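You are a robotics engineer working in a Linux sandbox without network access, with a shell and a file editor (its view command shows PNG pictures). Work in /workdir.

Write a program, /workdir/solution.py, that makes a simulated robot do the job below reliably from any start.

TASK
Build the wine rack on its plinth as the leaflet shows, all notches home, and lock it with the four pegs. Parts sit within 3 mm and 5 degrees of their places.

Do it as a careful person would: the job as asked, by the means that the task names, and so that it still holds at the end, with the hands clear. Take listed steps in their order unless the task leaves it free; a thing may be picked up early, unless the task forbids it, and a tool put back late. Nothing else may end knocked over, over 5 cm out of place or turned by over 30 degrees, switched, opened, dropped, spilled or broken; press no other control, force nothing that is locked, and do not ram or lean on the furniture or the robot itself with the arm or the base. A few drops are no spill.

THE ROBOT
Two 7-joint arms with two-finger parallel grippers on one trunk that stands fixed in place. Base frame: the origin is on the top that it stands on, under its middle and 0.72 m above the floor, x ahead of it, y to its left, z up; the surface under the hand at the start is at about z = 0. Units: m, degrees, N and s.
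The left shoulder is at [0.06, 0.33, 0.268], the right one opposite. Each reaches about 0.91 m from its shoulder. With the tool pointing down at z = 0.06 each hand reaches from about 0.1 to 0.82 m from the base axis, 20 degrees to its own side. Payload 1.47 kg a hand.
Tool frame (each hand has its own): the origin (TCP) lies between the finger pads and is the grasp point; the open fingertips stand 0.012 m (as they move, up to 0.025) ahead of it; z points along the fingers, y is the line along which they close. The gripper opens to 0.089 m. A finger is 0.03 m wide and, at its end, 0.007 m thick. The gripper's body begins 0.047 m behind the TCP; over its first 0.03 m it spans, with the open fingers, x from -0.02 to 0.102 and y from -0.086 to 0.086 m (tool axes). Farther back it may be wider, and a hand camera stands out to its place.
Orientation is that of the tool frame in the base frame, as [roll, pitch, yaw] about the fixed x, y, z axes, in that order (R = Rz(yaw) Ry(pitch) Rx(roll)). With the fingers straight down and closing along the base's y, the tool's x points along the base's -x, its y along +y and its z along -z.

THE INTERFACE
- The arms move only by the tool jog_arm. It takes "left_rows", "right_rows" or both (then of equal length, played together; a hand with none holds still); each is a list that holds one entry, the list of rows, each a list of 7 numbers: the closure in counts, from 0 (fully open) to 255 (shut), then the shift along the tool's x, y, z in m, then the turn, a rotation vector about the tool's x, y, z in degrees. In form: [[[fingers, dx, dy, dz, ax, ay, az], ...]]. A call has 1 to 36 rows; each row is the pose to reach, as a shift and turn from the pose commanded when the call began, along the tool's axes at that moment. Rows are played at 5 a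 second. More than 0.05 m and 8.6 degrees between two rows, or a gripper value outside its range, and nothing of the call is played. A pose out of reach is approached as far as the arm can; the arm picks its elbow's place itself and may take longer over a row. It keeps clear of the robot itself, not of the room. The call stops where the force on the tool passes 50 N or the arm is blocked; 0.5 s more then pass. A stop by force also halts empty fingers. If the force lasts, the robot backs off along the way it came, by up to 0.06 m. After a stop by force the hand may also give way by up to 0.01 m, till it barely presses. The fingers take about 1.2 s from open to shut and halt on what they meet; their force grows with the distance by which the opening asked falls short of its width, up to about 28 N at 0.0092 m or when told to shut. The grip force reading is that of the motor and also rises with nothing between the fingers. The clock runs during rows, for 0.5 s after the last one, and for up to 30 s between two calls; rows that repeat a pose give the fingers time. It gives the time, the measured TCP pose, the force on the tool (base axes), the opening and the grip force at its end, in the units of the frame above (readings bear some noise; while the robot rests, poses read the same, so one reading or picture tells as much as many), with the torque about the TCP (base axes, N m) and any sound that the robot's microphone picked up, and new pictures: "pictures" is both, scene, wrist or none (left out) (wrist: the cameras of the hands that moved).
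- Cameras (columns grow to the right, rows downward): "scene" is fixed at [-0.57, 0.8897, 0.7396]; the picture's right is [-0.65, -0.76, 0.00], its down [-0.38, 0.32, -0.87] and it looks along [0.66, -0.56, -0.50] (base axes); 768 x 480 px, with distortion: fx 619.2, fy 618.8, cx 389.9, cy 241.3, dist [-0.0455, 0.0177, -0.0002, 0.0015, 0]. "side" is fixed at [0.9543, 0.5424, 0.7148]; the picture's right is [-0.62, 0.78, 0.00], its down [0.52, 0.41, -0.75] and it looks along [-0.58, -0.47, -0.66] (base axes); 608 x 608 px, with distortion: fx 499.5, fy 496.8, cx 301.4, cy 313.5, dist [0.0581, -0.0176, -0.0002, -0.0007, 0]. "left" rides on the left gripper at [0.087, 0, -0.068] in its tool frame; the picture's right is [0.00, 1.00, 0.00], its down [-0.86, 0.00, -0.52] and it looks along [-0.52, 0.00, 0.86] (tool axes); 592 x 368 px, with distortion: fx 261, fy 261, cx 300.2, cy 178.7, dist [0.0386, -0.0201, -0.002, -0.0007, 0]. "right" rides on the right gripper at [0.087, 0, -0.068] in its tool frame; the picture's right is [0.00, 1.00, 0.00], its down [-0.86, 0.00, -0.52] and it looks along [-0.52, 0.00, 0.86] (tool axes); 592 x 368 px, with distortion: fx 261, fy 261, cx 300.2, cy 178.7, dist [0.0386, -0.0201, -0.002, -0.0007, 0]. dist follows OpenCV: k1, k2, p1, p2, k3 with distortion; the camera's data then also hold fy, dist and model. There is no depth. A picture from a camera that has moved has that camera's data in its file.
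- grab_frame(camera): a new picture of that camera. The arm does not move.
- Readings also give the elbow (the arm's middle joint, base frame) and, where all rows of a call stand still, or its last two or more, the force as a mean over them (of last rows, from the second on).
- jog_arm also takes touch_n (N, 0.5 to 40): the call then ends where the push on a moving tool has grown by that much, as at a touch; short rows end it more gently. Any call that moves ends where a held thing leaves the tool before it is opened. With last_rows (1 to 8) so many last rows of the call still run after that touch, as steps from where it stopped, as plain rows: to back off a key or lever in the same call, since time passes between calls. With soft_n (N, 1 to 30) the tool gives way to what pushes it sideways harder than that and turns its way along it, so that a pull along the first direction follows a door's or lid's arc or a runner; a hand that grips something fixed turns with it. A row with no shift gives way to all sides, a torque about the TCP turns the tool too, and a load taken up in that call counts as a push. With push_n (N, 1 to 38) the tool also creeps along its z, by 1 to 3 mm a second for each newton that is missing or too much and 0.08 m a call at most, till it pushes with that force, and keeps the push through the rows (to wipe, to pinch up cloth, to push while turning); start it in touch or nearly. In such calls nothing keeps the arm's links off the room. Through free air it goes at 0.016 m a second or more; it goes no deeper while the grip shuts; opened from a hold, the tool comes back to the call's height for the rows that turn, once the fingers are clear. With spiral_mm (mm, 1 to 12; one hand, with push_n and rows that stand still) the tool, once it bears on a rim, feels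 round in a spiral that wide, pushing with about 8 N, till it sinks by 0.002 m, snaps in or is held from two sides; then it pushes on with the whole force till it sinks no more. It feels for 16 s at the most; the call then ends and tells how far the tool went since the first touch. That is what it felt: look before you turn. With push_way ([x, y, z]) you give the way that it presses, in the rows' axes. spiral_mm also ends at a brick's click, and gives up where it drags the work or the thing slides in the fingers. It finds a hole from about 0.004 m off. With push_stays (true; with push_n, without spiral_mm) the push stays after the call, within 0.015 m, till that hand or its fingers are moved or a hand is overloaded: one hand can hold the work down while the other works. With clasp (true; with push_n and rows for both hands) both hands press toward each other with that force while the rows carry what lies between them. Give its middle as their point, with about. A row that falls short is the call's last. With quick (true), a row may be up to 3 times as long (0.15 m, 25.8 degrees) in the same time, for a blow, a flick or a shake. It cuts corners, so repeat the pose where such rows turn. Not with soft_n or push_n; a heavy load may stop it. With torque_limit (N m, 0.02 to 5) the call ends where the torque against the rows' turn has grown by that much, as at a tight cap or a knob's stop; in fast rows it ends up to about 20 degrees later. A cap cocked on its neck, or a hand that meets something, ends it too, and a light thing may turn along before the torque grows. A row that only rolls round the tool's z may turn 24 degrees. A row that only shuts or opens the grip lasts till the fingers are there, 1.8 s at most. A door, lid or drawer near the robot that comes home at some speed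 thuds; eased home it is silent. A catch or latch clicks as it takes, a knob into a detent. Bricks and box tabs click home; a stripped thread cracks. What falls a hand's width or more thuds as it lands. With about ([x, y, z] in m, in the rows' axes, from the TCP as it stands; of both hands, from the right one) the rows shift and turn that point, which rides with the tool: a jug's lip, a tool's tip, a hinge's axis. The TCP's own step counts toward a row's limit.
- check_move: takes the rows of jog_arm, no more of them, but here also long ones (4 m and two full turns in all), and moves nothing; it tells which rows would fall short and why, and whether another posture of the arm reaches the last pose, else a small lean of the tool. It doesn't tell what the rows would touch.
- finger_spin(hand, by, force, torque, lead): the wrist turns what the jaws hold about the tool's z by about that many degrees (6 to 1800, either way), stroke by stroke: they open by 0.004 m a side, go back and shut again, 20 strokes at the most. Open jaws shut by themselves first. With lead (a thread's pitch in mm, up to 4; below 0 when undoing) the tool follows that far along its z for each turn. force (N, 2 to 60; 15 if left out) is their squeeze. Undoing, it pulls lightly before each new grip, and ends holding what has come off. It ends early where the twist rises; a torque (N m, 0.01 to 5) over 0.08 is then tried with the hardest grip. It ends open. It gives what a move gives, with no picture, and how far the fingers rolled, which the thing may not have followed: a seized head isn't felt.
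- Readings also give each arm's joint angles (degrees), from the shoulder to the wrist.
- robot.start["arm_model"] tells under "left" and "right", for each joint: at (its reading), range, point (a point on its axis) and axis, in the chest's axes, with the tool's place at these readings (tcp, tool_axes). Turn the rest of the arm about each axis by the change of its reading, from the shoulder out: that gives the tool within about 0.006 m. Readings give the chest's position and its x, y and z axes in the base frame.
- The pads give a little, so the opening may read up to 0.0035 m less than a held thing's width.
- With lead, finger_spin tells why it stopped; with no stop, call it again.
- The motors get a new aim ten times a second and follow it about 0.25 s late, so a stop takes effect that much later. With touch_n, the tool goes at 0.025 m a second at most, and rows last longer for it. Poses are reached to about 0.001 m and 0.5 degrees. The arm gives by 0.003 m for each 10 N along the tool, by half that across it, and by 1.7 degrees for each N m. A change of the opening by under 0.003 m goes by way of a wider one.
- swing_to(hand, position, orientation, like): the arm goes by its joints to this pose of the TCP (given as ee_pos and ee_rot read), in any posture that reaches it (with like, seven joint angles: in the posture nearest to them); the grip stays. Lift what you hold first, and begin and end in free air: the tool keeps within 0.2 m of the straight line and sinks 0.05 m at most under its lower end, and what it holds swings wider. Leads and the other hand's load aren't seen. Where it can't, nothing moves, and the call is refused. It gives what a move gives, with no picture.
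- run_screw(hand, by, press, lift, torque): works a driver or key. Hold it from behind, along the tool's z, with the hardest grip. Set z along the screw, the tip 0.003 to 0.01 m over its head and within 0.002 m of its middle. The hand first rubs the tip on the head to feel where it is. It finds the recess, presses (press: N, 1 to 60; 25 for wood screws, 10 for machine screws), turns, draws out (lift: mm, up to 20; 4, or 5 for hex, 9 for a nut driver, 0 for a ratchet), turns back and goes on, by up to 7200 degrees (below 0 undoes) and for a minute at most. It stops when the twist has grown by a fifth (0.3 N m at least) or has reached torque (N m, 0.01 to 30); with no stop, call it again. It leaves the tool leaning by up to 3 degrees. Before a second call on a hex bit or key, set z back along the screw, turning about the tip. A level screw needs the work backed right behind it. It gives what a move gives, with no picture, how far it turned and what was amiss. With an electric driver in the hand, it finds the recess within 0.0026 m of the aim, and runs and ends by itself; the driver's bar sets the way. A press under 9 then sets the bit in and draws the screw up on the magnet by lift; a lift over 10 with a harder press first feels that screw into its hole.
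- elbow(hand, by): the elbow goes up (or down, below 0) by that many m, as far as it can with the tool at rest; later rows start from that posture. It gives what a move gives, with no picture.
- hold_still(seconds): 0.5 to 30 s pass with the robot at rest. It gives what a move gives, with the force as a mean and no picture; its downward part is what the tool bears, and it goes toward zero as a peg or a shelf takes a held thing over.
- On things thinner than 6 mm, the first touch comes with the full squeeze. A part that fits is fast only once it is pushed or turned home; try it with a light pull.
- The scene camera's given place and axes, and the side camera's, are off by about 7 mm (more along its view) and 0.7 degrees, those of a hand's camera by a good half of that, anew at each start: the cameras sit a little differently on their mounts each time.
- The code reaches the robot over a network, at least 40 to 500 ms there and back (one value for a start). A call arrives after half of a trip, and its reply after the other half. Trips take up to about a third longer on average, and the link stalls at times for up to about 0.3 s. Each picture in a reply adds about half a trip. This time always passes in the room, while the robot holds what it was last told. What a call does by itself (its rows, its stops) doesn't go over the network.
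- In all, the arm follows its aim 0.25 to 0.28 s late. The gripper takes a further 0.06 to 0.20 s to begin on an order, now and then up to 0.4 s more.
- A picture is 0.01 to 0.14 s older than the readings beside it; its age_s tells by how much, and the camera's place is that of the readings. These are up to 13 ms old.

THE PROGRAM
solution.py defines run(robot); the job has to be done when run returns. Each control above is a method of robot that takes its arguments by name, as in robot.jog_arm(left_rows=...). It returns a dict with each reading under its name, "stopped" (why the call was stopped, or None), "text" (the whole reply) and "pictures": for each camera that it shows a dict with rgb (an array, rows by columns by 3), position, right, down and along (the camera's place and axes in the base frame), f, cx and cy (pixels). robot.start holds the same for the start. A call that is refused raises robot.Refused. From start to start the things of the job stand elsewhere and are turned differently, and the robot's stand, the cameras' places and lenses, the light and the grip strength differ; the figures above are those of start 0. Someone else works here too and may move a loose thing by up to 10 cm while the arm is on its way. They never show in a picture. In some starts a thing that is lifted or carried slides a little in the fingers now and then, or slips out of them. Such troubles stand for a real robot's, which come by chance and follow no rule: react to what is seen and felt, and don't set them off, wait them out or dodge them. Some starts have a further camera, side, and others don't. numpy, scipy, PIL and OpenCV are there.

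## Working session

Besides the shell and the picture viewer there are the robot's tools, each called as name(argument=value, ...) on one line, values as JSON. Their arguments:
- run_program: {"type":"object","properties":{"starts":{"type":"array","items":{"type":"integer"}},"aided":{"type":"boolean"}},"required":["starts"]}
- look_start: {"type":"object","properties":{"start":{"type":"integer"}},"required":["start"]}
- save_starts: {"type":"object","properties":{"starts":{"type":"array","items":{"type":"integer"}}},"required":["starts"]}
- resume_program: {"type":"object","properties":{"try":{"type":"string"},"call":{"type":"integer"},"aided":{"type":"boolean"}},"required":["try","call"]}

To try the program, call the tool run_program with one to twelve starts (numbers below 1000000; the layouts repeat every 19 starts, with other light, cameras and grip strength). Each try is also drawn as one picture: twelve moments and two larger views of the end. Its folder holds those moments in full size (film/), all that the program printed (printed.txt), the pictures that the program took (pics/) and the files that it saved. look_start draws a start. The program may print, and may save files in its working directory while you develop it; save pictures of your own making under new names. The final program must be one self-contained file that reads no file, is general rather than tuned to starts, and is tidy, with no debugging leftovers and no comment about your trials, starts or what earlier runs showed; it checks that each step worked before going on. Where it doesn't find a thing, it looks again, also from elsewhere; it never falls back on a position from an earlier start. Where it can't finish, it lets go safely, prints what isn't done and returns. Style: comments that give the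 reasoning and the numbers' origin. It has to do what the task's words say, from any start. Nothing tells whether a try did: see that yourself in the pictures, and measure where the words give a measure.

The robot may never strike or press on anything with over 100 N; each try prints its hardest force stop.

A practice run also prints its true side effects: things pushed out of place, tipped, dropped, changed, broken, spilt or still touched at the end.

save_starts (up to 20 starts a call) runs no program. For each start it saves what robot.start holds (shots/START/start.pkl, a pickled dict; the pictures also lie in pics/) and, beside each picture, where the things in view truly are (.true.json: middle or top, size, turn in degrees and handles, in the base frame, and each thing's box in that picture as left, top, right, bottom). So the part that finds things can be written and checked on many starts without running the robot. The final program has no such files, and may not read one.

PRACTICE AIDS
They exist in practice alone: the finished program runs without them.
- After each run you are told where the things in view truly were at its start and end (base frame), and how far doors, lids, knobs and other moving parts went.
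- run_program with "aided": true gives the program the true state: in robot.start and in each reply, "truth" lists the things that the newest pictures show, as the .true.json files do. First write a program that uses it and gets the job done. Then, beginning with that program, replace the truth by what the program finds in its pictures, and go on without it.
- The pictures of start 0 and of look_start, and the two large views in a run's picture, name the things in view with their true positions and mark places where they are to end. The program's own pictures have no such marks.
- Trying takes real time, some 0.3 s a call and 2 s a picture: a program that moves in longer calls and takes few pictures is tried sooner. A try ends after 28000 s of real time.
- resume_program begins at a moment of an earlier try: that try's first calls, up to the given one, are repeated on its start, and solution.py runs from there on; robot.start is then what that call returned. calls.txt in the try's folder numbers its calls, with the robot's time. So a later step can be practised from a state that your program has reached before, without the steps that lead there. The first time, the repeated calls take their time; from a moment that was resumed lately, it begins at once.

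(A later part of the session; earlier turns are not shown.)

```bash
cd /workdir && cat src/30_shapes.py
```

```text
# ---------------------------------------------------------------- the things
# All sizes were measured in rectified close-ups from the hand cameras. A wooden part has x along it, y across
# its thickness and z up, with the origin in the middle of its lower side.

THICK = 0.014
NOTCH_WIDTH, NOTCH_DEPTH = 0.0146, 0.0105
RAIL_SPAN, SIDE_SPAN = 0.148, 0.065  # from the middle to the notches, on a rail and on the short parts
PLINTH_TOP, GROOVE_FLOOR = 0.021, 0.013
HOLDER_FLOOR = 0.006
PEG_SHAFT, PEG_HEAD, PEG_RADIUS = 0.040, 0.014, 0.009
LEAFLET_UP = np.array([0, 0.5, 0.866])


def line_marks(a, b, face, other_face, step):
    """Marks along a straight edge: rows of point, direction and the normals of the two faces that meet there."""
    a, b = np.array(a, float), np.array(b, float)
    count = max(2, round(np.linalg.norm(b - a) / step))
    return [np.r_[a + (b - a) * (i + 0.7) / (count + 0.4), unit(b - a), face, other_face] for i in range(count)]


def prism_marks(outline, y0, y1, step):
    """Marks on the edges of an outline in x and z (counter-clockwise) that is drawn out from y0 to y1."""
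    corners = np.array([(x, 0.0, z) for x, z in outline])
    normals = np.cross(Y, unit(np.roll(corners, -1, 0) - corners))
    marks = []
    for a, b, normal, before in zip(corners, np.roll(corners, -1, 0), normals, np.roll(normals, 1, 0)):
        marks += line_marks(a + y0 * Y, b + y0 * Y, normal, -Y, step)
        marks += line_marks(a + y1 * Y, b + y1 * Y, normal, Y, step)
        if normal @ before < 0.9:  # a real corner, not a facet of a curve
            marks += line_marks(a + y0 * Y, a + y1 * Y, normal, before, min(step, (y1 - y0) / 3))
    return marks


def box_marks(box, step):
    x0, x1, y0, y1, z0, z1 = box
    return prism_marks([(x0, z0), (x1, z0), (x1, z1), (x0, z1)], y0, y1, step)


def hole_marks(x, y, z, radius=0.004):
    outward = [np.array([math.cos(a), math.sin(a), 0]) for a in np.arange(8) * np.pi / 4]
    return [np.r_[np.array([x, y, z]) + radius * d, np.cross(Z, d), Z, -d] for d in outward]


class Shape:
    """A kind of thing: its colour, marks on its edges for the cameras, and boxes that fill it."""

    def __init__(self, name, colour, marks, boxes):
        self.name, self.colour, self.marks = name, colour, np.array(marks)
        self.boxes = np.array(boxes, float).reshape(-1, 3, 2)
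        self.low, self.high = self.boxes[..., 0].min(0), self.boxes[..., 1].max(0)
        self.middle, self.bounds = (self.low + self.high) / 2, np.c_[self.low, self.high]

    def marks_from(self, eye):
        return self.marks[(((eye - self.marks[:, :3])[:, None] * self.marks[:, 6:].reshape(-1, 2, 3)).sum(2) > 0).any(1)]

    def distance(self, points):
        """Distance of points in the shape's own frame from it, below zero inside."""
        over = np.maximum(self.boxes[..., 0] - points[..., None, :], points[..., None, :] - self.boxes[..., 1])
        return (np.linalg.norm(np.maximum(over, 0), axis=-1) + np.minimum(over.max(-1), 0)).min(-1)

    def telling(self):
        """The part with only those marks that tell its top from its bottom."""
        flipped = self.marks[:, :6] * (1, 1, -1, 1, 1, -1) + self.high[2] * np.eye(6)[2]
        near = np.linalg.norm(self.marks[:, None, :3] - flipped[:, :3], axis=-1) < 0.005
        alike = abs(self.marks[:, 3:6] @ flipped[:, 3:].T) > 0.9
        return Shape(self.name, self.colour, self.marks[~(near & alike).any(1)], self.boxes)

    def balls(self):
        """Balls (x, y, z, radius) that stand for the part while it is carried."""
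        xs = np.linspace(self.low[0] + 0.006, self.high[0] - 0.006, round(self.high[0] / 0.009))
        zs = np.linspace(0.006, self.high[2] - 0.006, round(self.high[2] / 0.02) + 1)
        points = np.array([(x, 0, z) for x in xs for z in zs])
        points = points[self.distance(points) < 0]
        return np.c_[points, np.full(len(points), THICK / 2)]


class Peg(Shape):
    """Round about z, with the origin under the head and the tip toward -z."""

    OUTLINE = np.array([(0, -0.0395), (0.0024, -0.0395), (0.0036, -0.030), (0.0036, 0), (PEG_RADIUS, 0),
                        (PEG_RADIUS, 0.0115), (0.0065, PEG_HEAD), (0, PEG_HEAD)])  # radius and height

    def __init__(self):
        head = [(-x, x, -y, y, 0, z) for x, y, z in ((0.0084, 0.0032, 0.0115), (0.0032, 0.0084, 0.0115),
                                                     (0.0063, 0.0063, 0.0115), (0.0046, 0.0046, PEG_HEAD))]
        super().__init__("peg", "yellow", [], [(-0.0025, 0.0025, -0.0025, 0.0025, -PEG_SHAFT, 0)] + head)

    def marks_from(self, eye):
        """A round thing's outline moves with the eye: two lines along shaft and head, and stretches of the rims."""
        toward = unit(eye * (1, 1, 0))
        side, marks = np.cross(Z, toward), []
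        if np.linalg.norm(eye[:2]) > 0.3 * abs(eye[2]):  # seen end on, the lines shrink to nothing
            for ((r0, z0), (r1, z1)), s in itertools.product(self.OUTLINE[[[1, 2], [2, 3], [4, 5]]], (side, -side)):
                marks += line_marks(r0 * s + z0 * Z, r1 * s + z1 * Z, toward, unit(s - 0.5 * toward), 0.003)
        normals = unit(np.diff(self.OUTLINE, axis=0)[:, ::-1] * (1, -1))
        for i in (1, 4, 5, 6):
            for angle in np.linspace(0, 2 * np.pi, 8 if i == 1 else 18, endpoint=False):
                section = np.array([toward * math.cos(angle) + side * math.sin(angle), Z])
                point, faces = self.OUTLINE[i] @ section, normals[i - 1:i + 1] @ section
                if np.prod(faces @ (eye - point)) < 0:  # one face shows and the other does not
                    marks.append(np.r_[point, np.cross(Z, section[0]), faces.ravel()])
        return np.reshape(marks, (-1, 12))

    def balls(self):
        return np.array([(0, 0, 0.007, 0.009)] + [(0, 0, z, 0.0037) for z in np.linspace(-0.036, -0.004, 6)])


def wooden_part(name, colour, half, height, span, below, above, bevel=False, scallops=(), holes=False):
    """A board of the kit, from its half length and height and what is cut into it."""
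    a, b = span - NOTCH_WIDTH / 2, span + NOTCH_WIDTH / 2
    lower = [(a, 0), (a, NOTCH_DEPTH), (b, NOTCH_DEPTH), (b, 0)] if below else []
    upper = [(b, height), (b, height - NOTCH_DEPTH), (a, height - NOTCH_DEPTH), (a, height)] if above else []
    end = [(half, 0), (half, height - 0.010), (half - 0.0118, height)] if bevel else [(half, 0), (half, height)]
    right = lower + end + upper
    radius, rim = 0.0408, 0.0353  # a scallop is 70.6 mm wide and 20.3 mm deep
    arcs = [(c + x, height - 0.0203 + radius - math.sqrt(radius ** 2 - x * x))
            for c in scallops for x in np.linspace(rim, -rim, 7)]
    marks = prism_marks(right + arcs + [(-x, z) for x, z in right[::-1]], -THICK / 2, THICK / 2, 0.008)
    web = (NOTCH_DEPTH * below, height - NOTCH_DEPTH * above)
    pieces = [(-a, a, 0, height - 0.020 * bool(scallops))]
    for s in (-1, 1):
        pieces += [(*sorted((s * a, s * b)), *web), (*sorted((s * b, s * half)), 0, height - 0.005 * bevel)]
        if scallops:
            pieces += [(*sorted((s * x0, s * x1)), 0, z) for x0, x1, z in
                       ((0.0353, 0.0538, height), (0.025, 0.064, 0.032), (0.1244, a, height), (0.114, a, 0.032))]
        if holes:
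            marks += hole_marks(s * span, 0, web[1])
    return Shape(name, colour, marks, [(x0, x1, -THICK / 2, THICK / 2, z0, z1) for x0, x1, z0, z1 in pieces])


def plinth_shape():
    """x runs along the rails. The grooves are 15 x 181 mm."""
    marks = box_marks((-0.178, 0.178, -0.104, 0.104, 0, PLINTH_TOP), 0.012)
    boxes = [(-0.178, 0.178, -0.104, 0.104, 0, GROOVE_FLOOR), (-0.1404, 0.1404, -0.104, 0.104, 0, PLINTH_TOP)]
    for s in (-1, 1):
        boxes += [(*sorted((s * 0.1556, s * 0.178)), -0.104, 0.104, 0, PLINTH_TOP),
                  (-0.178, 0.178, *sorted((s * 0.0906, s * 0.104)), 0, PLINTH_TOP)]
        for t in (-1, 1):
            x, y = s * RAIL_SPAN, t * 0.0906
            marks += line_marks((x - 0.0076, y, PLINTH_TOP), (x + 0.0076, y, PLINTH_TOP), Z, -t * Y, 0.005)
    return Shape("plinth", "yellow", marks, boxes)


def leaflet_shape():
    """A 423 x 305 mm board that leans back (toward +y) at 60 degrees from its lower edge, on a foot."""
    up = LEAFLET_UP
    face, half, top = np.cross(X, up), 0.2115 * X, 0.305 * up
    marks = line_marks(-half, half, face, -up, 0.02) + line_marks(top - half, top + half, face, up, 0.02)
    marks += line_marks(half, top + half, face, X, 0.02) + line_marks(-half, top - half, face, -X, 0.02)
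    boxes = [(-0.212, 0.212, z * 0.577, 0.192 - 0.13 * z, z, z + 0.0102) for z in np.arange(26) * 0.0102]
    return Shape("leaflet", "white", marks, boxes)


def bench_shape():
    """The table (1.30 x 0.78 m) with the wall and its moulding at its +x end and the 0.15 m partition on its +y side.

    Behind the partition there is another table, whose things are lower than it."""
    marks = line_marks((-0.65, -0.391, 0), (0.65, -0.391, 0), Z, -Y, 0.04)
    marks += line_marks((-0.65, 0.391, 0), (0.65, 0.391, 0), Z, Y, 0.04)
    marks += line_marks((-0.65, -0.391, 0), (-0.65, 0.391, 0), Z, -X, 0.04)
    marks += line_marks((0.65, -0.391, 0), (0.65, 0.391, 0), Z, X, 0.04)
    return Shape("bench", "table", marks, [(-0.65, 0.65, -0.391, 0.391, -0.2, 0), (-0.65, 0.66, 0.391, 0.41, 0, 0.15),
                                           (0.70, 1.0, -2, 2, -0.2, 2), (0.675, 1.0, -2, 2, 0.22, 0.34),
                                           (-0.65, 0.66, 0.41, 1.0, -0.2, 0.0)])


def holder_shape(name, slots, pitch, lug_at, lug_top):
    """A plate with two rows of lugs (16 mm wide, at y = +-lug_at) between which parts stand."""
    half, side = (slots - 1) * pitch / 2 + 0.016, lug_at + 0.008
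    boxes = [(-half, half, -side, side, 0, HOLDER_FLOOR)]
    walls = [-half] + [(i - (slots - 1) / 2) * pitch + s * 0.0082 for i in range(slots) for s in (-1, 1)] + [half]
    boxes += [(x0, x1, y - 0.008, y + 0.008, HOLDER_FLOOR, lug_top)
              for x0, x1 in zip(walls[::2], walls[1::2]) for y in (-lug_at, lug_at)]
    marks = box_marks(boxes[0], 0.015) + [m for b in boxes[1:] for m in box_marks(b, 0.02) if m[2] > lug_top - 1e-6]
    return Shape(name, "grey", marks, boxes)


RUNNER = wooden_part("runner", "red", 0.090, 0.030, SIDE_SPAN, False, True)
PANEL = wooden_part("side panel", "red", 0.090, 0.106, SIDE_SPAN, True, True)
BAR = wooden_part("top bar", "brown", 0.090, 0.034, SIDE_SPAN, True, False, bevel=True, holes=True)
RAIL = wooden_part("rail", "yellow", 0.172, 0.044, RAIL_SPAN, True, True, scallops=(0.0891, 0, -0.0891), holes=True)
PEG, PLINTH, LEAFLET, BENCH = Peg(), plinth_shape(), leaflet_shape(), bench_shape()
BLOCK = Shape("peg block", "grey", box_marks((-0.1, 0.1, -0.014, 0.014, 0, 0.032), 0.012),
              [(-0.1, 0.1, -0.014, 0.014, 0, 0.032)])
HOLDERS = (holder_shape("rail holder", 6, 0.042, 0.092, 0.017), holder_shape("bar holder", 4, 0.042, 0.042, 0.014),
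           holder_shape("panel holder", 4, 0.052, 0.042, 0.028))
LAYERS = (RUNNER, RAIL, PANEL, RAIL, PANEL, RAIL, BAR)  # steps 2 to 8 of the leaflet, two parts each


class Body:
    """One thing in the room. Once it is built in, it has the plinth as its base and moves with that."""

    def __init__(self, shape, where, base=None):
        self.shape, self.base, self.pose = shape, base, where

    @property
    def pose(self):
        return self.on_base if self.base is None else self.base.pose @ self.on_base

    @pose.setter
    def pose(self, where):
        self.on_base = where if self.base is None else inverse(self.base.pose) @ where

    @property
    def middle(self):
        return apply(self.pose, self.shape.middle)

    def distance(self, points):
        return self.shape.distance(apply(inverse(self.pose), points))

    def __str__(self):
        return "%s at (%.3f, %.3f, %.3f)" % (self.shape.name, *self.middle)
```

```bash
cd /workdir && grep -n "TROUBLE" runs/027_start46/log.txt | head; ls runs/027_start46 runs/027_start46/film; grep -n "slipped" -B14 -A30 runs/027_start46/log.txt | cut -c1-200 | head -90
```

```text
185:       TROUBLE the right arm did not get to its posture: None
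249:       TROUBLE the side panel at (0.484, 0.285, 0.408) slipped out of the left hand
426:       TROUBLE the peg at (0.242, 0.141, 0.334) slipped out of the left hand
436:       TROUBLE not found again: peg
446:       TROUBLE not found again: peg
456:       TROUBLE not found again: peg
466:       TROUBLE not found again: peg
476:       TROUBLE not found again: peg
486:       TROUBLE not found again: peg
496:       TROUBLE not found again: peg
runs/027_start46:
calls.txt
cp
film
film.png
log.txt
pics
printed.txt
solution.py
start.pkl
views

runs/027_start46/film:
00_0s.png
01_50s.png
02_160s.png
03_255s.png
04_493s.png
05_755s.png
06_1033s.png
07_1273s.png
08_1743s.png
09_2148s.png
10_2784s.png
11_2992s.png
235- 712.4 #371   creep (-0.5 0.1 23.4 | -0.15 0.12 -0.02) [ 0.5  0.2 -2.3] [ 0.05  0.01 -0.01]
236- 716.5 #372   sink (-0.0 -0.7 -0.2 | -0.25 0.12 -0.02) [-0.5  0.3 -0.1] [ 0.07  0.01 -0.06] True
237- 719.9 #376   measure plinth 0.677 848 0.635 (-0.0 0.2 -0.1 | 0.01 -0.05 -0.00)
238- 719.9 #376   measure side panel 0.725 198 0.673 (-0.6 -1.8 0.2 | -1.05 0.37 0.54)
239- 719.9 #376 == checkpoint 9 cpu 80
240- 719.9 #376 take left side panel at (0.431, 0.491, 0.059) 0.909 (0.0 0.0 98.1 | 180.00 0.00 180.00) 0.030 (431.4 490.6 6.2 | 0.01 -0.02 179.97)
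241- 725.2 #379   measure side panel 0.752 74 0.558 (0.1 -0.1 -0.3 | -0.02 0.14 0.04)
242- 727.1 #381   measure side panel 0.757 148 0.611 (0.1 -0.1 -0.3 | -0.01 -0.10 0.00)
243- 731.7 #383   down None (0.5 -0.3 -0.1 | 0.29 -0.03 0.02) [ 0.6 -0.5  0.7]
244- 733.6 #384   shut 0.014 28.100 (0.4 -0.2 -0.3 | 0.29 0.07 0.02) [0.  0.8 0.4]
245- 735.0 #385   lift None 0.014 [ 0.1  0.4 -1.7] -0.020
246- 737.5 #386   lift None 0.014 [-0.3  0.  -2. ] 0.010
247- 737.5 #386 == checkpoint 9 cpu 81
248- 737.5 #386 fit left side panel (-148.0 0.0 153.0 | 0.00 0.00 90.00) [34.9226 25.9172  0.     70.5499 -0.0197 83.6689 36.8557]
249:       TROUBLE the side panel at (0.484, 0.285, 0.408) slipped out of the left hand
250- 744.9 #388 == checkpoint 9 cpu 82
251- 774.0 #404 tumbled side panel 40 0.649 0.715 419 0.676 (474.0 460.2 131.4 | -179.73 0.10 -0.35)
252- 774.0 #404 found side panel at (0.474, 0.460, 0.078) 0.715 0.710 427
253- 774.0 #404   review plinth at (0.546, 0.135, 0.010) 0.676 2205 0.649 (-0.1 -0.2 -0.4 | -0.03 -0.01 0.11)
254- 774.0 #404   review rail at (0.551, -0.239, 0.028) 0.000 0 0.500 (0.0 0.0 0.0 | 0.00 0.00 0.00)
255- 774.0 #404   review rail at (0.813, -0.218, 0.022) 0.589 21 0.529 (1.4 -0.8 0.0 | 0.01 -0.00 -0.71)
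256- 774.0 #404   review top bar at (0.600, 0.465, 0.022) 0.712 330 0.655 (0.0 0.1 -0.4 | 0.00 0.03 0.12)
257- 774.0 #404   review top bar at (0.376, 0.676, 0.017) 0.719 276 0.626 (0.2 -0.2 -0.4 | -0.30 0.12 -0.16)
258- 774.0 #404   review peg at (0.389, 0.089, 0.007) 0.675 254 0.644 (0.4 0.1 0.1 | -0.21 -0.81 0.09)
259- 774.0 #404   review peg at (0.372, 0.177, 0.007) 0.678 254 0.663 (-0.7 0.2 0.1 | 0.18 -0.71 0.06)
260- 774.0 #404   review peg at (0.359, 0.018, 0.007) 0.657 221 0.570 (0.2 0.2 -0.5 | -0.80 0.18 0.10)
261- 774.0 #404   review peg at (0.358, 0.260, 0.007) 0.660 225 0.631 (0.2 0.3 -0.0 | -0.10 0.10 0.01)
262- 774.0 #404   review side panel at (0.474, 0.460, 0.078) 0.714 413 0.674 (0.0 -0.0 -0.0 | -0.02 -0.01 0.01)
263- 804.0 #417   review plinth at (0.545, 0.135, 0.010) 0.657 3362 0.613 (-0.0 0.0 -0.0 | 0.02 -0.04 -0.02)
264- 804.0 #417   review rail at (0.551, -0.239, 0.028) 0.000 0 0.500 (0.0 0.0 0.0 | 0.00 0.00 0.00)
265- 804.0 #417   review rail at (0.813, -0.218, 0.022) 0.626 105 0.575 (1.2 -0.8 0.0 | 0.06 -0.15 -0.74)
266- 804.0 #417   review top bar at (0.600, 0.465, 0.023) 0.706 712 0.667 (-0.1 -0.1 0.1 | -0.06 -0.01 -0.05)
267- 804.0 #417   review top bar at (0.376, 0.676, 0.016) 0.733 762 0.645 (0.2 -0.2 -0.2 | -0.01 -0.01 0.10)
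268- 804.0 #417   review peg at (0.389, 0.089, 0.007) 0.684 357 0.642 (0.0 -0.1 -0.0 | -0.27 0.02 0.00)
269- 804.0 #417   review peg at (0.372, 0.177, 0.007) 0.682 334 0.666 (0.0 0.1 0.0 | 0.16 0.23 -0.02)
270- 804.0 #417   review peg at (0.359, 0.018, 0.007) 0.679 307 0.579 (-0.0 -0.1 0.2 | -0.57 0.24 0.07)
271- 804.0 #417   review peg at (0.358, 0.260, 0.007) 0.671 442 0.662 (0.1 0.0 -0.1 | -0.35 0.36 0.05)
272- 804.0 #417   review side panel at (0.474, 0.460, 0.078) 0.737 916 0.676 (0.2 -0.2 0.0 | -0.09 -0.11 0.02)
273- 804.0 #417 == checkpoint 9 cpu 94
274- 804.0 #417 take left side panel at (0.474, 0.460, 0.078) 0.909 (0.0 0.0 98.1 | 180.00 0.00 0.00) 0.030 (474.0 460.4 25.4 | 0.15 -0.02 -0.31)
275- 811.8 #420   measure side panel 0.751 74 0.557 (0.2 -0.3 -0.1 | -0.03 0.05 0.08)
276- 813.8 #422   measure side panel 0.747 146 0.550 (-0.6 0.0 -0.1 | -0.04 0.16 0.02)
277- 818.4 #424   down None (0.1 -0.6 0.1 | -0.09 0.19 -0.01) [-0.1  0.1  0.4]
278- 820.2 #425   shut 0.014 27.600 (0.1 -0.3 0.0 | 0.41 0.09 -0.01) [-0.2  0.  -0.3]
279- 821.9 #426   lift None 0.014 [-1.1  0.7 -0.8] -0.020
--
412-1148.3 #605   measure top bar 0.687 91 0.596 (0.1 0.1 0.1 | -0.07 -0.01 0.05)
413-1153.9 #608   creep (0.3 -0.2 25.8 | 0.14 0.08 0.09) [0.4 0.1 0.2] [-0.02 -0.01  0.01]
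414-1158.0 #609   sink (0.4 0.0 -5.7 | 0.14 0.09 -0.01) [0.2 0.4 0. ] [ 0.03 -0.03  0.01] False
415-1166.8 #613   press (0.1 -0.2 0.3 | 0.09 0.12 -0.16) 0.000 [-0.1 -0.8  6.9]
416-1169.7 #615 == checkpoint 16 cpu 120
417-1169.7 #615 take left peg at (0.359, 0.018, 0.007) 0.077 (-18.5 0.0 8.3 | -180.00 -82.88 -0.01) 0.034 (365.6 29.3 8.6 | 0.06 82.88 59.28)
418-1176.7 #619   measure peg 0.641 49 0.508 (0.1 -0.2 0.2 | 1.10 -0.05 -0.14)
419-1179.3 #621   measure peg 0.647 98 0.522 (0.3 0.3 -0.8 | 0.03 -0.21 -0.01)
420-1184.2 #623   down None (0.2 1.0 -0.7 | -0.10 0.23 0.08) [0.4 1.1 0.1]
421-1186.1 #624   shut 0.018 27.600 (0.1 0.7 -0.7 | -0.10 0.23 0.48) [0.2 0.4 0.1]
422-1187.6 #625   lift None 0.018 [0.6 0.6 0.3] -0.026
423-1190.2 #626   lift None 0.018 [ 0.4  0.  -0.3] 0.022
424-1190.2 #626 == checkpoint 16 cpu 122
425-1190.2 #626 fit left peg (148.0 65.0 311.0 | 0.00 0.00 150.00) [ -23.055    27.3276   -0.       84.7701   57.1427  132.1866 -128.4352]
426:       TROUBLE the peg at (0.242, 0.141, 0.334) slipped out of the left hand
427-1195.5 #628 == checkpoint 16 cpu 123
428-1222.4 #644   review plinth at (0.545, 0.135, 0.009) 0.629 1104 0.597 (0.5 0.9 -0.5 | 0.47 -0.09 0.10)
429-1222.4 #644   review peg at (0.389, 0.090, 0.007) 0.671 169 0.599 (-0.8 0.1 -1.1 | 0.01 0.04 -0.00)
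430-1273.3 #669   review plinth at (0.546, 0.135, 0.010) 0.643 4090 0.617 (-0.1 -0.6 0.7 | -0.36 0.03 -0.07)
431-1273.3 #669   review peg at (0.389, 0.090, 0.007) 0.685 314 0.593 (0.2 0.2 0.7 | -0.20 0.47 -0.05)
432-1320.9 #692   review plinth at (0.546, 0.135, 0.010) 0.627 7338 0.597 (0.1 0.1 0.2 | -0.00 -0.03 0.01)
433-1320.9 #692   review peg at (0.389, 0.089, 0.007) 0.675 470 0.567 (0.2 0.0 0.2 | -0.24 0.25 -0.02)
434-1380.2 #718   review plinth at (0.546, 0.135, 0.010) 0.626 10641 0.592 (-0.1 -0.1 0.1 | -0.01 0.01 0.01)
435-1380.2 #718   review peg at (0.389, 0.089, 0.007) 0.683 627 0.598 (-0.0 0.1 0.0 | -0.26 -0.08 0.01)
436-       TROUBLE not found again: peg
437-1380.2 #718 == checkpoint 16 cpu 155
438-1420.8 #735   review plinth at (0.545, 0.135, 0.009) 0.636 1110 0.608 (0.2 0.3 -1.1 | 0.33 -0.04 0.04)
439-1420.8 #735   review peg at (0.389, 0.090, 0.007) 0.695 169 0.589 (-0.1 -0.0 -0.5 | -0.17 -0.28 0.03)
440-1473.9 #761   review plinth at (0.546, 0.135, 0.010) 0.641 4098 0.617 (-0.3 -0.4 0.9 | -0.32 0.09 -0.03)
441-1473.9 #761   review peg at (0.389, 0.090, 0.007) 0.680 318 0.555 (0.2 -0.0 0.2 | -0.22 0.45 -0.04)
442-1524.0 #784   review plinth at (0.546, 0.135, 0.010) 0.626 7363 0.594 (0.0 0.1 0.2 | -0.01 -0.04 0.01)
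443-1524.0 #784   review peg at (0.389, 0.089, 0.007) 0.682 481 0.574 (0.1 -0.0 0.1 | -0.19 -0.07 0.01)
444-1582.6 #810   review plinth at (0.546, 0.135, 0.010) 0.624 10671 0.591 (-0.1 -0.0 0.1 | -0.01 0.01 -0.00)
445-1582.6 #810   review peg at (0.389, 0.089, 0.007) 0.685 638 0.597 (0.0 0.1 0.1 | -0.21 0.10 -0.01)
446-       TROUBLE not found again: peg
447-1582.6 #810 == checkpoint 16 cpu 194
448-1624.5 #827   review plinth at (0.545, 0.135, 0.010) 0.635 1111 0.608 (0.2 0.3 -0.8 | 0.29 -0.08 0.04)
449-1624.5 #827   review peg at (0.389, 0.090, 0.007) 0.689 172 0.647 (-0.3 0.3 -0.5 | -0.05 -0.80 0.06)
450-1677.2 #853   review plinth at (0.546, 0.135, 0.010) 0.637 4104 0.617 (-0.2 -0.4 0.7 | -0.27 0.13 -0.03)
451-1677.2 #853   review peg at (0.389, 0.090, 0.007) 0.676 319 0.583 (0.0 0.1 0.2 | -0.08 0.29 -0.02)
452-1726.3 #876   review plinth at (0.546, 0.135, 0.010) 0.622 7321 0.589 (0.0 0.1 0.2 | -0.01 -0.04 -0.02)
453-1726.3 #876   review peg at (0.389, 0.090, 0.007) 0.684 481 0.613 (0.1 -0.1 0.0 | -0.07 -0.04 0.01)
454-1783.4 #902   review plinth at (0.546, 0.135, 0.010) 0.622 10624 0.586 (-0.1 -0.1 -0.0 | -0.02 0.01 -0.00)
455-1783.4 #902   review peg at (0.389, 0.090, 0.007) 0.690 637 0.629 (0.1 -0.1 0.0 | -0.06 0.29 -0.02)
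```

```bash
cd /workdir && cat dev/tr.py; cat dev/x_drop.py; cat dev/x_multi.py
```

```text
# dev: truth bodies and logs
import json,glob,pickle,sys,numpy as np
sys.path.insert(0,'/workdir/dev')
import k
from k import *
SH={'dark top bar':BAR,'notched runner':RUNNER,'rack plinth':PLINTH,'scalloped rail':RAIL,'side panel':PANEL}
def things(s):
    seen={}
    for f in glob.glob(f'/workdir/shots/{s%19}/pics/*.true.json'):
        for t in json.load(open(f))['things']: seen[(t['name'],tuple(t['centre']))]=t
    return list(seen.values())
def truth(s):
    tr=things(s); out=[]
    for t in tr:
        if t['name'] in SH:
            sh=SH[t['name']]; c=t['centre']; out.append(Body(sh,flat(c[0],c[1],c[2]-t['size'][2]/2,t['yaw'])))
    p=np.array([t['centre'] for t in tr if t['name']=='side panel']).mean(0); famB=[t['yaw'] for t in tr if t['name']=='side panel'][0]!=0
    T=flat(p[0],p[1],0,180*famB)@shift(-0.469,0.365,0)
    out+=[Body(BENCH,T@flat(0.336,-0.05,0,-90)),Body(LEAFLET,T@flat(0.526,0.3335,0,-90)),Body(BLOCK,T@flat(0.213,-0.05,0,90)),
      Body(HOLDERS[0],T@flat(0.329,0.34,0,0)),Body(HOLDERS[1],T@flat(0.279,-0.365,0,0)),Body(HOLDERS[2],T@flat(0.469,-0.365,0,90))]
    return out
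class Fake:
    Refused=RuntimeError
    def __init__(s,start): s.start=start
def mover(s,cls=None): return (cls or Mover)(Fake(pickle.load(open(f'/workdir/shots/{s%19}/start.pkl','rb'))))
def load(s,files=None):
    m=mover(s); cams={h:Camera() for h in HANDS}; views=[]
    for f in files or [f'/workdir/runs/006_start{s}/log.pkl']:
      for l in pickle.load(open(f,'rb')):
        h,r,p=l[:3]; m.last=r; n=len(m.arm_balls[h][1])
        v=View(p,cams[h],m.tool(h),m.gap(h),np.vstack([m.fixed,m.balls_now(other(h)),m.balls_now(h)[:n-6]])); v.hand=h; v.tag=l[3] if len(l)>3 else ''; v.rgb=p['rgb']; views.append(v)
    for h in HANDS:
        vs=[v for v in views if v.hand==h]
        if vs: cams[h].learn_table(vs)
    return m,cams,views
def show(v,bodies,sc=2,allb=None,mask=True):
    im=cv2.resize(v.rgb[...,::-1] if hasattr(v,'rgb') else (v.smooth>>8).astype(np.uint8)[...,::-1],None,fx=sc,fy=sc,interpolation=cv2.INTER_CUBIC)
    if mask:
        cs=cv2.findContours(cv2.resize(v.clear,None,fx=sc,fy=sc,interpolation=0),cv2.RETR_LIST,cv2.CHAIN_APPROX_NONE)[0]; cv2.drawContours(im,cs,-1,(255,100,0),1)
    for b in bodies:
        o=Outline(v,b,allb or bodies)
        if len(o.marks)<1: continue
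        o.measure(3); w,sure=o.wanted(np.zeros(12),0.7)
        for p,s_ in zip(v.project(o.marks[:,:3],b.pose)[0],sure):
            cv2.circle(im,tuple(int(x) for x in ((p+0.5)*sc-0.5)*16),12 if sc<3 else 20,(0,255,0) if s_>0.5 else (255,0,255),-1,cv2.LINE_AA,4)
    return im
def sheet(ims,cols,out='/workdir/v/a.png'):
    h=max(i.shape[0] for i in ims); w=max(i.shape[1] for i in ims)
    ims=[cv2.copyMakeBorder(i,0,h-i.shape[0],0,w-i.shape[1],0) for i in ims]
    while len(ims)%cols: ims.append(ims[0]*0)
    cv2.imwrite(out,np.vstack([np.hstack(ims[k:k+cols]) for k in range(0,len(ims),cols)]))
def desc(T):
    e=Rotation.from_matrix(T[:3,:3]).as_euler('xyz',degrees=True); return '(%.1f %.1f %.1f | %.2f %.2f %.2f)'%(*T[:3,3]*1000,*e)
def orth(v,T,ur,vr,s=4,grid=10,gain=1.0,gam=1.0):
    U,V=np.meshgrid(np.arange(ur[0],ur[1],1/s),np.arange(vr[1],vr[0],-1/s))
    q=v.project(np.stack([U,V,0*U],-1)/1000,T)[0].astype(np.float32)
    im=cv2.remap((v.rgb if hasattr(v,'rgb') else (v.smooth>>8).astype(np.uint8))[...,::-1].copy(),q[...,0],q[...,1],cv2.INTER_CUBIC)
    im=np.clip(255*(im/255.*gain)**gam,0,255).astype(np.uint8); ov=im.copy()
    for a in range(int(np.ceil(ur[0]/grid))*grid,ur[1],grid):
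        x=int(round((a-ur[0])*s));cv2.line(ov,(x,0),(x,9999),(255,255,0),1);cv2.putText(im,str(a),(x+2,10),0,0.35,(255,255,255),1)
    for a in range(int(np.ceil(vr[0]/grid))*grid,vr[1],grid):
        y=int(round((vr[1]-a)*s));cv2.line(ov,(0,y),(9999,y),(255,255,0),1);cv2.putText(im,str(a),(2,y-2),0,0.35,(255,255,255),1)
    return cv2.addWeighted(im,0.8,ov,0.2,0)
def load0():
    m,cams,views=load(0,['runs/006_start0/log.pkl','runs/003_start0/log.pkl','runs/004_start0/log.pkl']); B=truth(0)
    P,E=pickle.load(open('/workdir/dev/fit0.pkl','rb'))
    for b,(n,T) in zip(B,P): b.pose=T
    for h in HANDS: cams[h].error=E[h]
    return m,cams,views,B
def edge_errors(pairs,shapes,far=0.3):
    # pairs: (view, bodies)
    acc={}
    for v,B in pairs:
        for b in B:
            if b.shape not in shapes: continue
            o=Outline(v,b,B)
            if len(o.marks)<4: continue
            o.measure(3); w,sure=o.wanted(np.zeros(12),1.5)
            for mk,r,wi,si in zip(o.marks,o.rows,w,sure):
                if np.linalg.norm(apply(b.pose,mk[:3])-v.eye)>far or si<0.4: continue
                p=mk[:3].copy(); d=mk[3:6]; sg=np.where(p<0,-1,1); sg[2]=1
                p=p*sg; d=d*sg; ax=np.argmax(abs(d))
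                key=(b.shape.name,'xyz'[ax] if abs(d[ax])>0.999 else 'o',*[(int(round(p[i]*1e3)) if i!=ax else -1) if abs(d[ax])>0.999 else int(round(p[i]*100))*10 for i in range(3)])
                acc.setdefault(key,[]).append(np.r_[r[:3]*sg/1000,wi])
    for key in sorted(acc):
        A=np.array(acc[key])
        if len(A)<12: continue
        N=A[:,:3].T@A[:,:3]+np.eye(3)*0.02*len(A); x=np.linalg.solve(N,A[:,:3].T@A[:,3])
        print(key,len(A),x.round(2),'rms %.2f'%np.std(A[:,3]-A[:,:3]@x))
SHAPES={s.name:s for s in list(KIT)+[BENCH]}
def lay(s): return [Body(SHAPES[n],T) for n,T in pickle.load(open(f'/workdir/dev/lay/{s%19}.pkl','rb'))]
import functools,os
@functools.lru_cache
def pic_files(d):
    ns=sorted(int(os.path.basename(f)[:-4]) for f in glob.glob(d+'/views/*.pkl'))
    fs=sorted((f for f in glob.glob(d+'/pics/*.png') if not os.path.basename(f).startswith('000')),key=lambda f:int(os.path.basename(f).split('_')[0]))
    return dict(zip(ns[::-1],fs[::-1]))
def loadview(d,n,cams=None):
    import os
    x=pickle.load(open(f'{d}/views/{n:03d}.pkl','rb')); v=View.__new__(View); v.__dict__.update({k:y for k,y in x.items() if k!='clear'})
    f=pic_files(d)[n]; v.rgb=cv2.imread(f)[...,::-1].copy()
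    v.smooth=cv2.GaussianBlur(v.rgb.astype(np.uint16)*256,(0,0),0.7); v._cells=None
    v.free=cv2.imdecode(x['free'],0) if 'free' in x else 255*np.unpackbits(x['clear'])[:v.rgb.shape[0]*v.rgb.shape[1]].reshape(v.rgb.shape[:2])
    if cams is not None and v.hand in cams: v.camera=cams[v.hand]
    else:
        v.camera=Camera(); v.camera.error,v.camera.table,m=x['cam']; v.camera.given=[m]; v.camera.known=True
        if cams is not None: cams[v.hand]=v.camera
    v.B=[Body(SHAPES[n_],T) for n_,T in x['bodies']]
    return v
def loadrun(d,ns=None):
    cams={}; ns=ns or sorted(pic_files(d))
    return [loadview(d,n,cams) for n in ns[::-1]][::-1]
def crop(v,p,half=40,sc=4,bodies=(),allb=None):
    im=show(v,bodies,sc,allb,mask=False); c=v.project(np.array([p]))[0][0]*sc
    im=cv2.getRectSubPix(im,(2*half*sc,2*half*sc),tuple(map(float,c))); cv2.putText(im,'#%s'%getattr(v,'n',''),(4,14),0,0.5,(0,255,255),1); return im

def top(B,S=260,x0=-0.15,y0=0.85,W=1.7,H=1.25):
    im=np.full((int(H*S),int(W*S),3),255,np.uint8)
    px=lambda p:np.c_[(y0-p[:,1])*S,(H+x0-p[:,0])*S]
    col={'yellow':(40,190,230),'red':(40,60,200),'brown':(40,60,90),'grey':(150,150,150),'white':(230,210,190),'table':(215,230,240)}
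    for b in sorted(B,key=lambda b:(b.shape is not BENCH,b.shape.colour!='grey',b.shape is not PLINTH,b.shape is PEG)):
        for i,c in enumerate(apply(b.pose,box_corners(b.shape.boxes))):
            cc=col[b.shape.colour] if b.shape is not PEG else (255,0,0)
            if b.shape is BENCH and i: cc=(120,200,120)
            if b.shape is BENCH and i==3: continue
            cv2.fillConvexPoly(im,cv2.convexHull((px(c)*16).astype(np.int32)),cc,cv2.LINE_AA,4)
    for y in (.33,-.33):
        c=tuple(px(np.array([[.06,y]]))[0].astype(int).tolist()); cv2.circle(im,c,int(.055*S),(0,0,0),-1); cv2.circle(im,c,int(.71*S),(0,0,0),1)
    cv2.circle(im,tuple(px(np.array([[0,0.]]))[0].astype(int).tolist()),int(.06*S),(0,0,0),-1)
    return im

class _P(pickle.Pickler):
    def __init__(s,f): super().__init__(f); s.objs=[]
    def persistent_id(s,o):
        if isinstance(o,Shape): return ('s',o.name)
        if isinstance(o,Place): return ('p',o.number)
        if isinstance(o,(Body,Camera)):
            if not any(o is x for x in s.objs): s.objs.append(o)
            return (type(o).__name__,[o is x for x in s.objs].index(True))
class _U(pickle.Unpickler):
    def __init__(s,f): super().__init__(f); s.objs={}
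    def persistent_load(s,p):
        if p[0]=='s': return SHAPES[p[1]]
        if p[0]=='p': return PLACES[p[1]]
        c=globals()[p[0]]; return s.objs.setdefault(p[1],c.__new__(c))
SKIP=('robot','arms','arm_balls','fixed','barred','views','last')
def checkpoint(w):
    os.makedirs('cp',exist_ok=True)
    d={k:x for k,x in w.__dict__.items() if k not in SKIP}; d['last']={k:x for k,x in w.last.items() if k not in('pictures','arm_model')}
    with open('cp/%03d.pkl'%w.robot.n,'wb') as f:
        p=_P(f); p.dump(d); i=0
        while i<len(p.objs): p.dump(p.objs[i].__dict__); i+=1
    w.note('== checkpoint',len(w.built),'cpu',round(time.process_time()))
def restore(w,path):
    with open(path,'rb') as f:
        u=_U(f); d=u.load(); i=0
        while i<len(u.objs): x=u.load(); u.objs[i].__dict__.update(x); i+=1
    w.__dict__.update(d); w.views=[]; return w

def cp(d,n,cls=None):
    w=(cls or Builder)(Fake(pickle.load(open(f'/workdir/runs/{d}/start.pkl','rb')))); w.robot.n=n
    return restore(w,f'/workdir/runs/{d}/cp/{n:03d}.pkl')
def let_fall(w,hand):
    w.note('## DROP',hand,w.held[hand][0].shape.name,w.tool(hand)@w.held[hand][1])
    g=w.gap(hand); w.step(hand,gap=g+0.012,rest=1); w.step(hand,gap=0,rest=1)
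    if w.held[hand]:
        w.step(hand,gap=g+0.012,rest=1); w.step(hand,shift(z=-0.04)); w.step(hand,gap=0,rest=1)
RESUMES=[('022_start35',69),('022_start36',76),('022_start48',112),('022_start47',556),('022_start34',512),('022_start37',67)]
UNTIL={'022_start35':2,'022_start36':1,'022_start48':3}
def which(robot):
    best=None
    for r,n in RESUMES:
        w=Builder.__new__(Builder); restore(w,'/workdir/runs/%s/cp/%03d.pkl'%(r,n))
        d=sum(np.linalg.norm(np.subtract(w.last[h+'_ee_pos'],robot.start[h+'_ee_pos'])) for h in HANDS)
        if best is None or d<best[0]: best=d,(r,n)
    print(best); return best[1]
_advance=Builder.advance
class Done(Exception): pass
def advance(self):
    checkpoint(self)
    if len(self.built)>=self.until: raise Done()
    return _advance(self)
Builder.advance=advance
def wall(w):
    B=w.bench.pose
    for z in (0.5,0.28):
      for y in (0.1,0.0,0.2,-0.1):
        for roll in (90,-90,0,180):
            T=B@shift(0.60,y,z)@turn(Y,90)@turn(Z,roll)
            q=w.arms['left'].posture(T)
            if q is None or w.clearance('left',q)[0]<0.025: continue
            try: w.go('left',q)
            except Trouble: continue
            w.step('left',gap=0.0,rest=1); s=w.step('left',shift(z=0.12),pace=0.004,touch_n=2)
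            print(z,s,apply(inverse(B)@w.tool('left'),(0,0,tip_ahead(0))),w.force('left')); w.step('left',shift(z=-0.06)); break
        else: continue
        break
def run(robot):
    R=which(robot); w=begin(robot,R); w.until=UNTIL.get(R[0],99)
    if R[0]=='022_start37': return wall(w)
    try: w.build()
    except Trouble as e: print('GAVE UP',e)
    except Done: return print('done so far')
    checkpoint(w); w.finish()
    print(len(w.built),w.last['clock'],round(time.process_time()))
```

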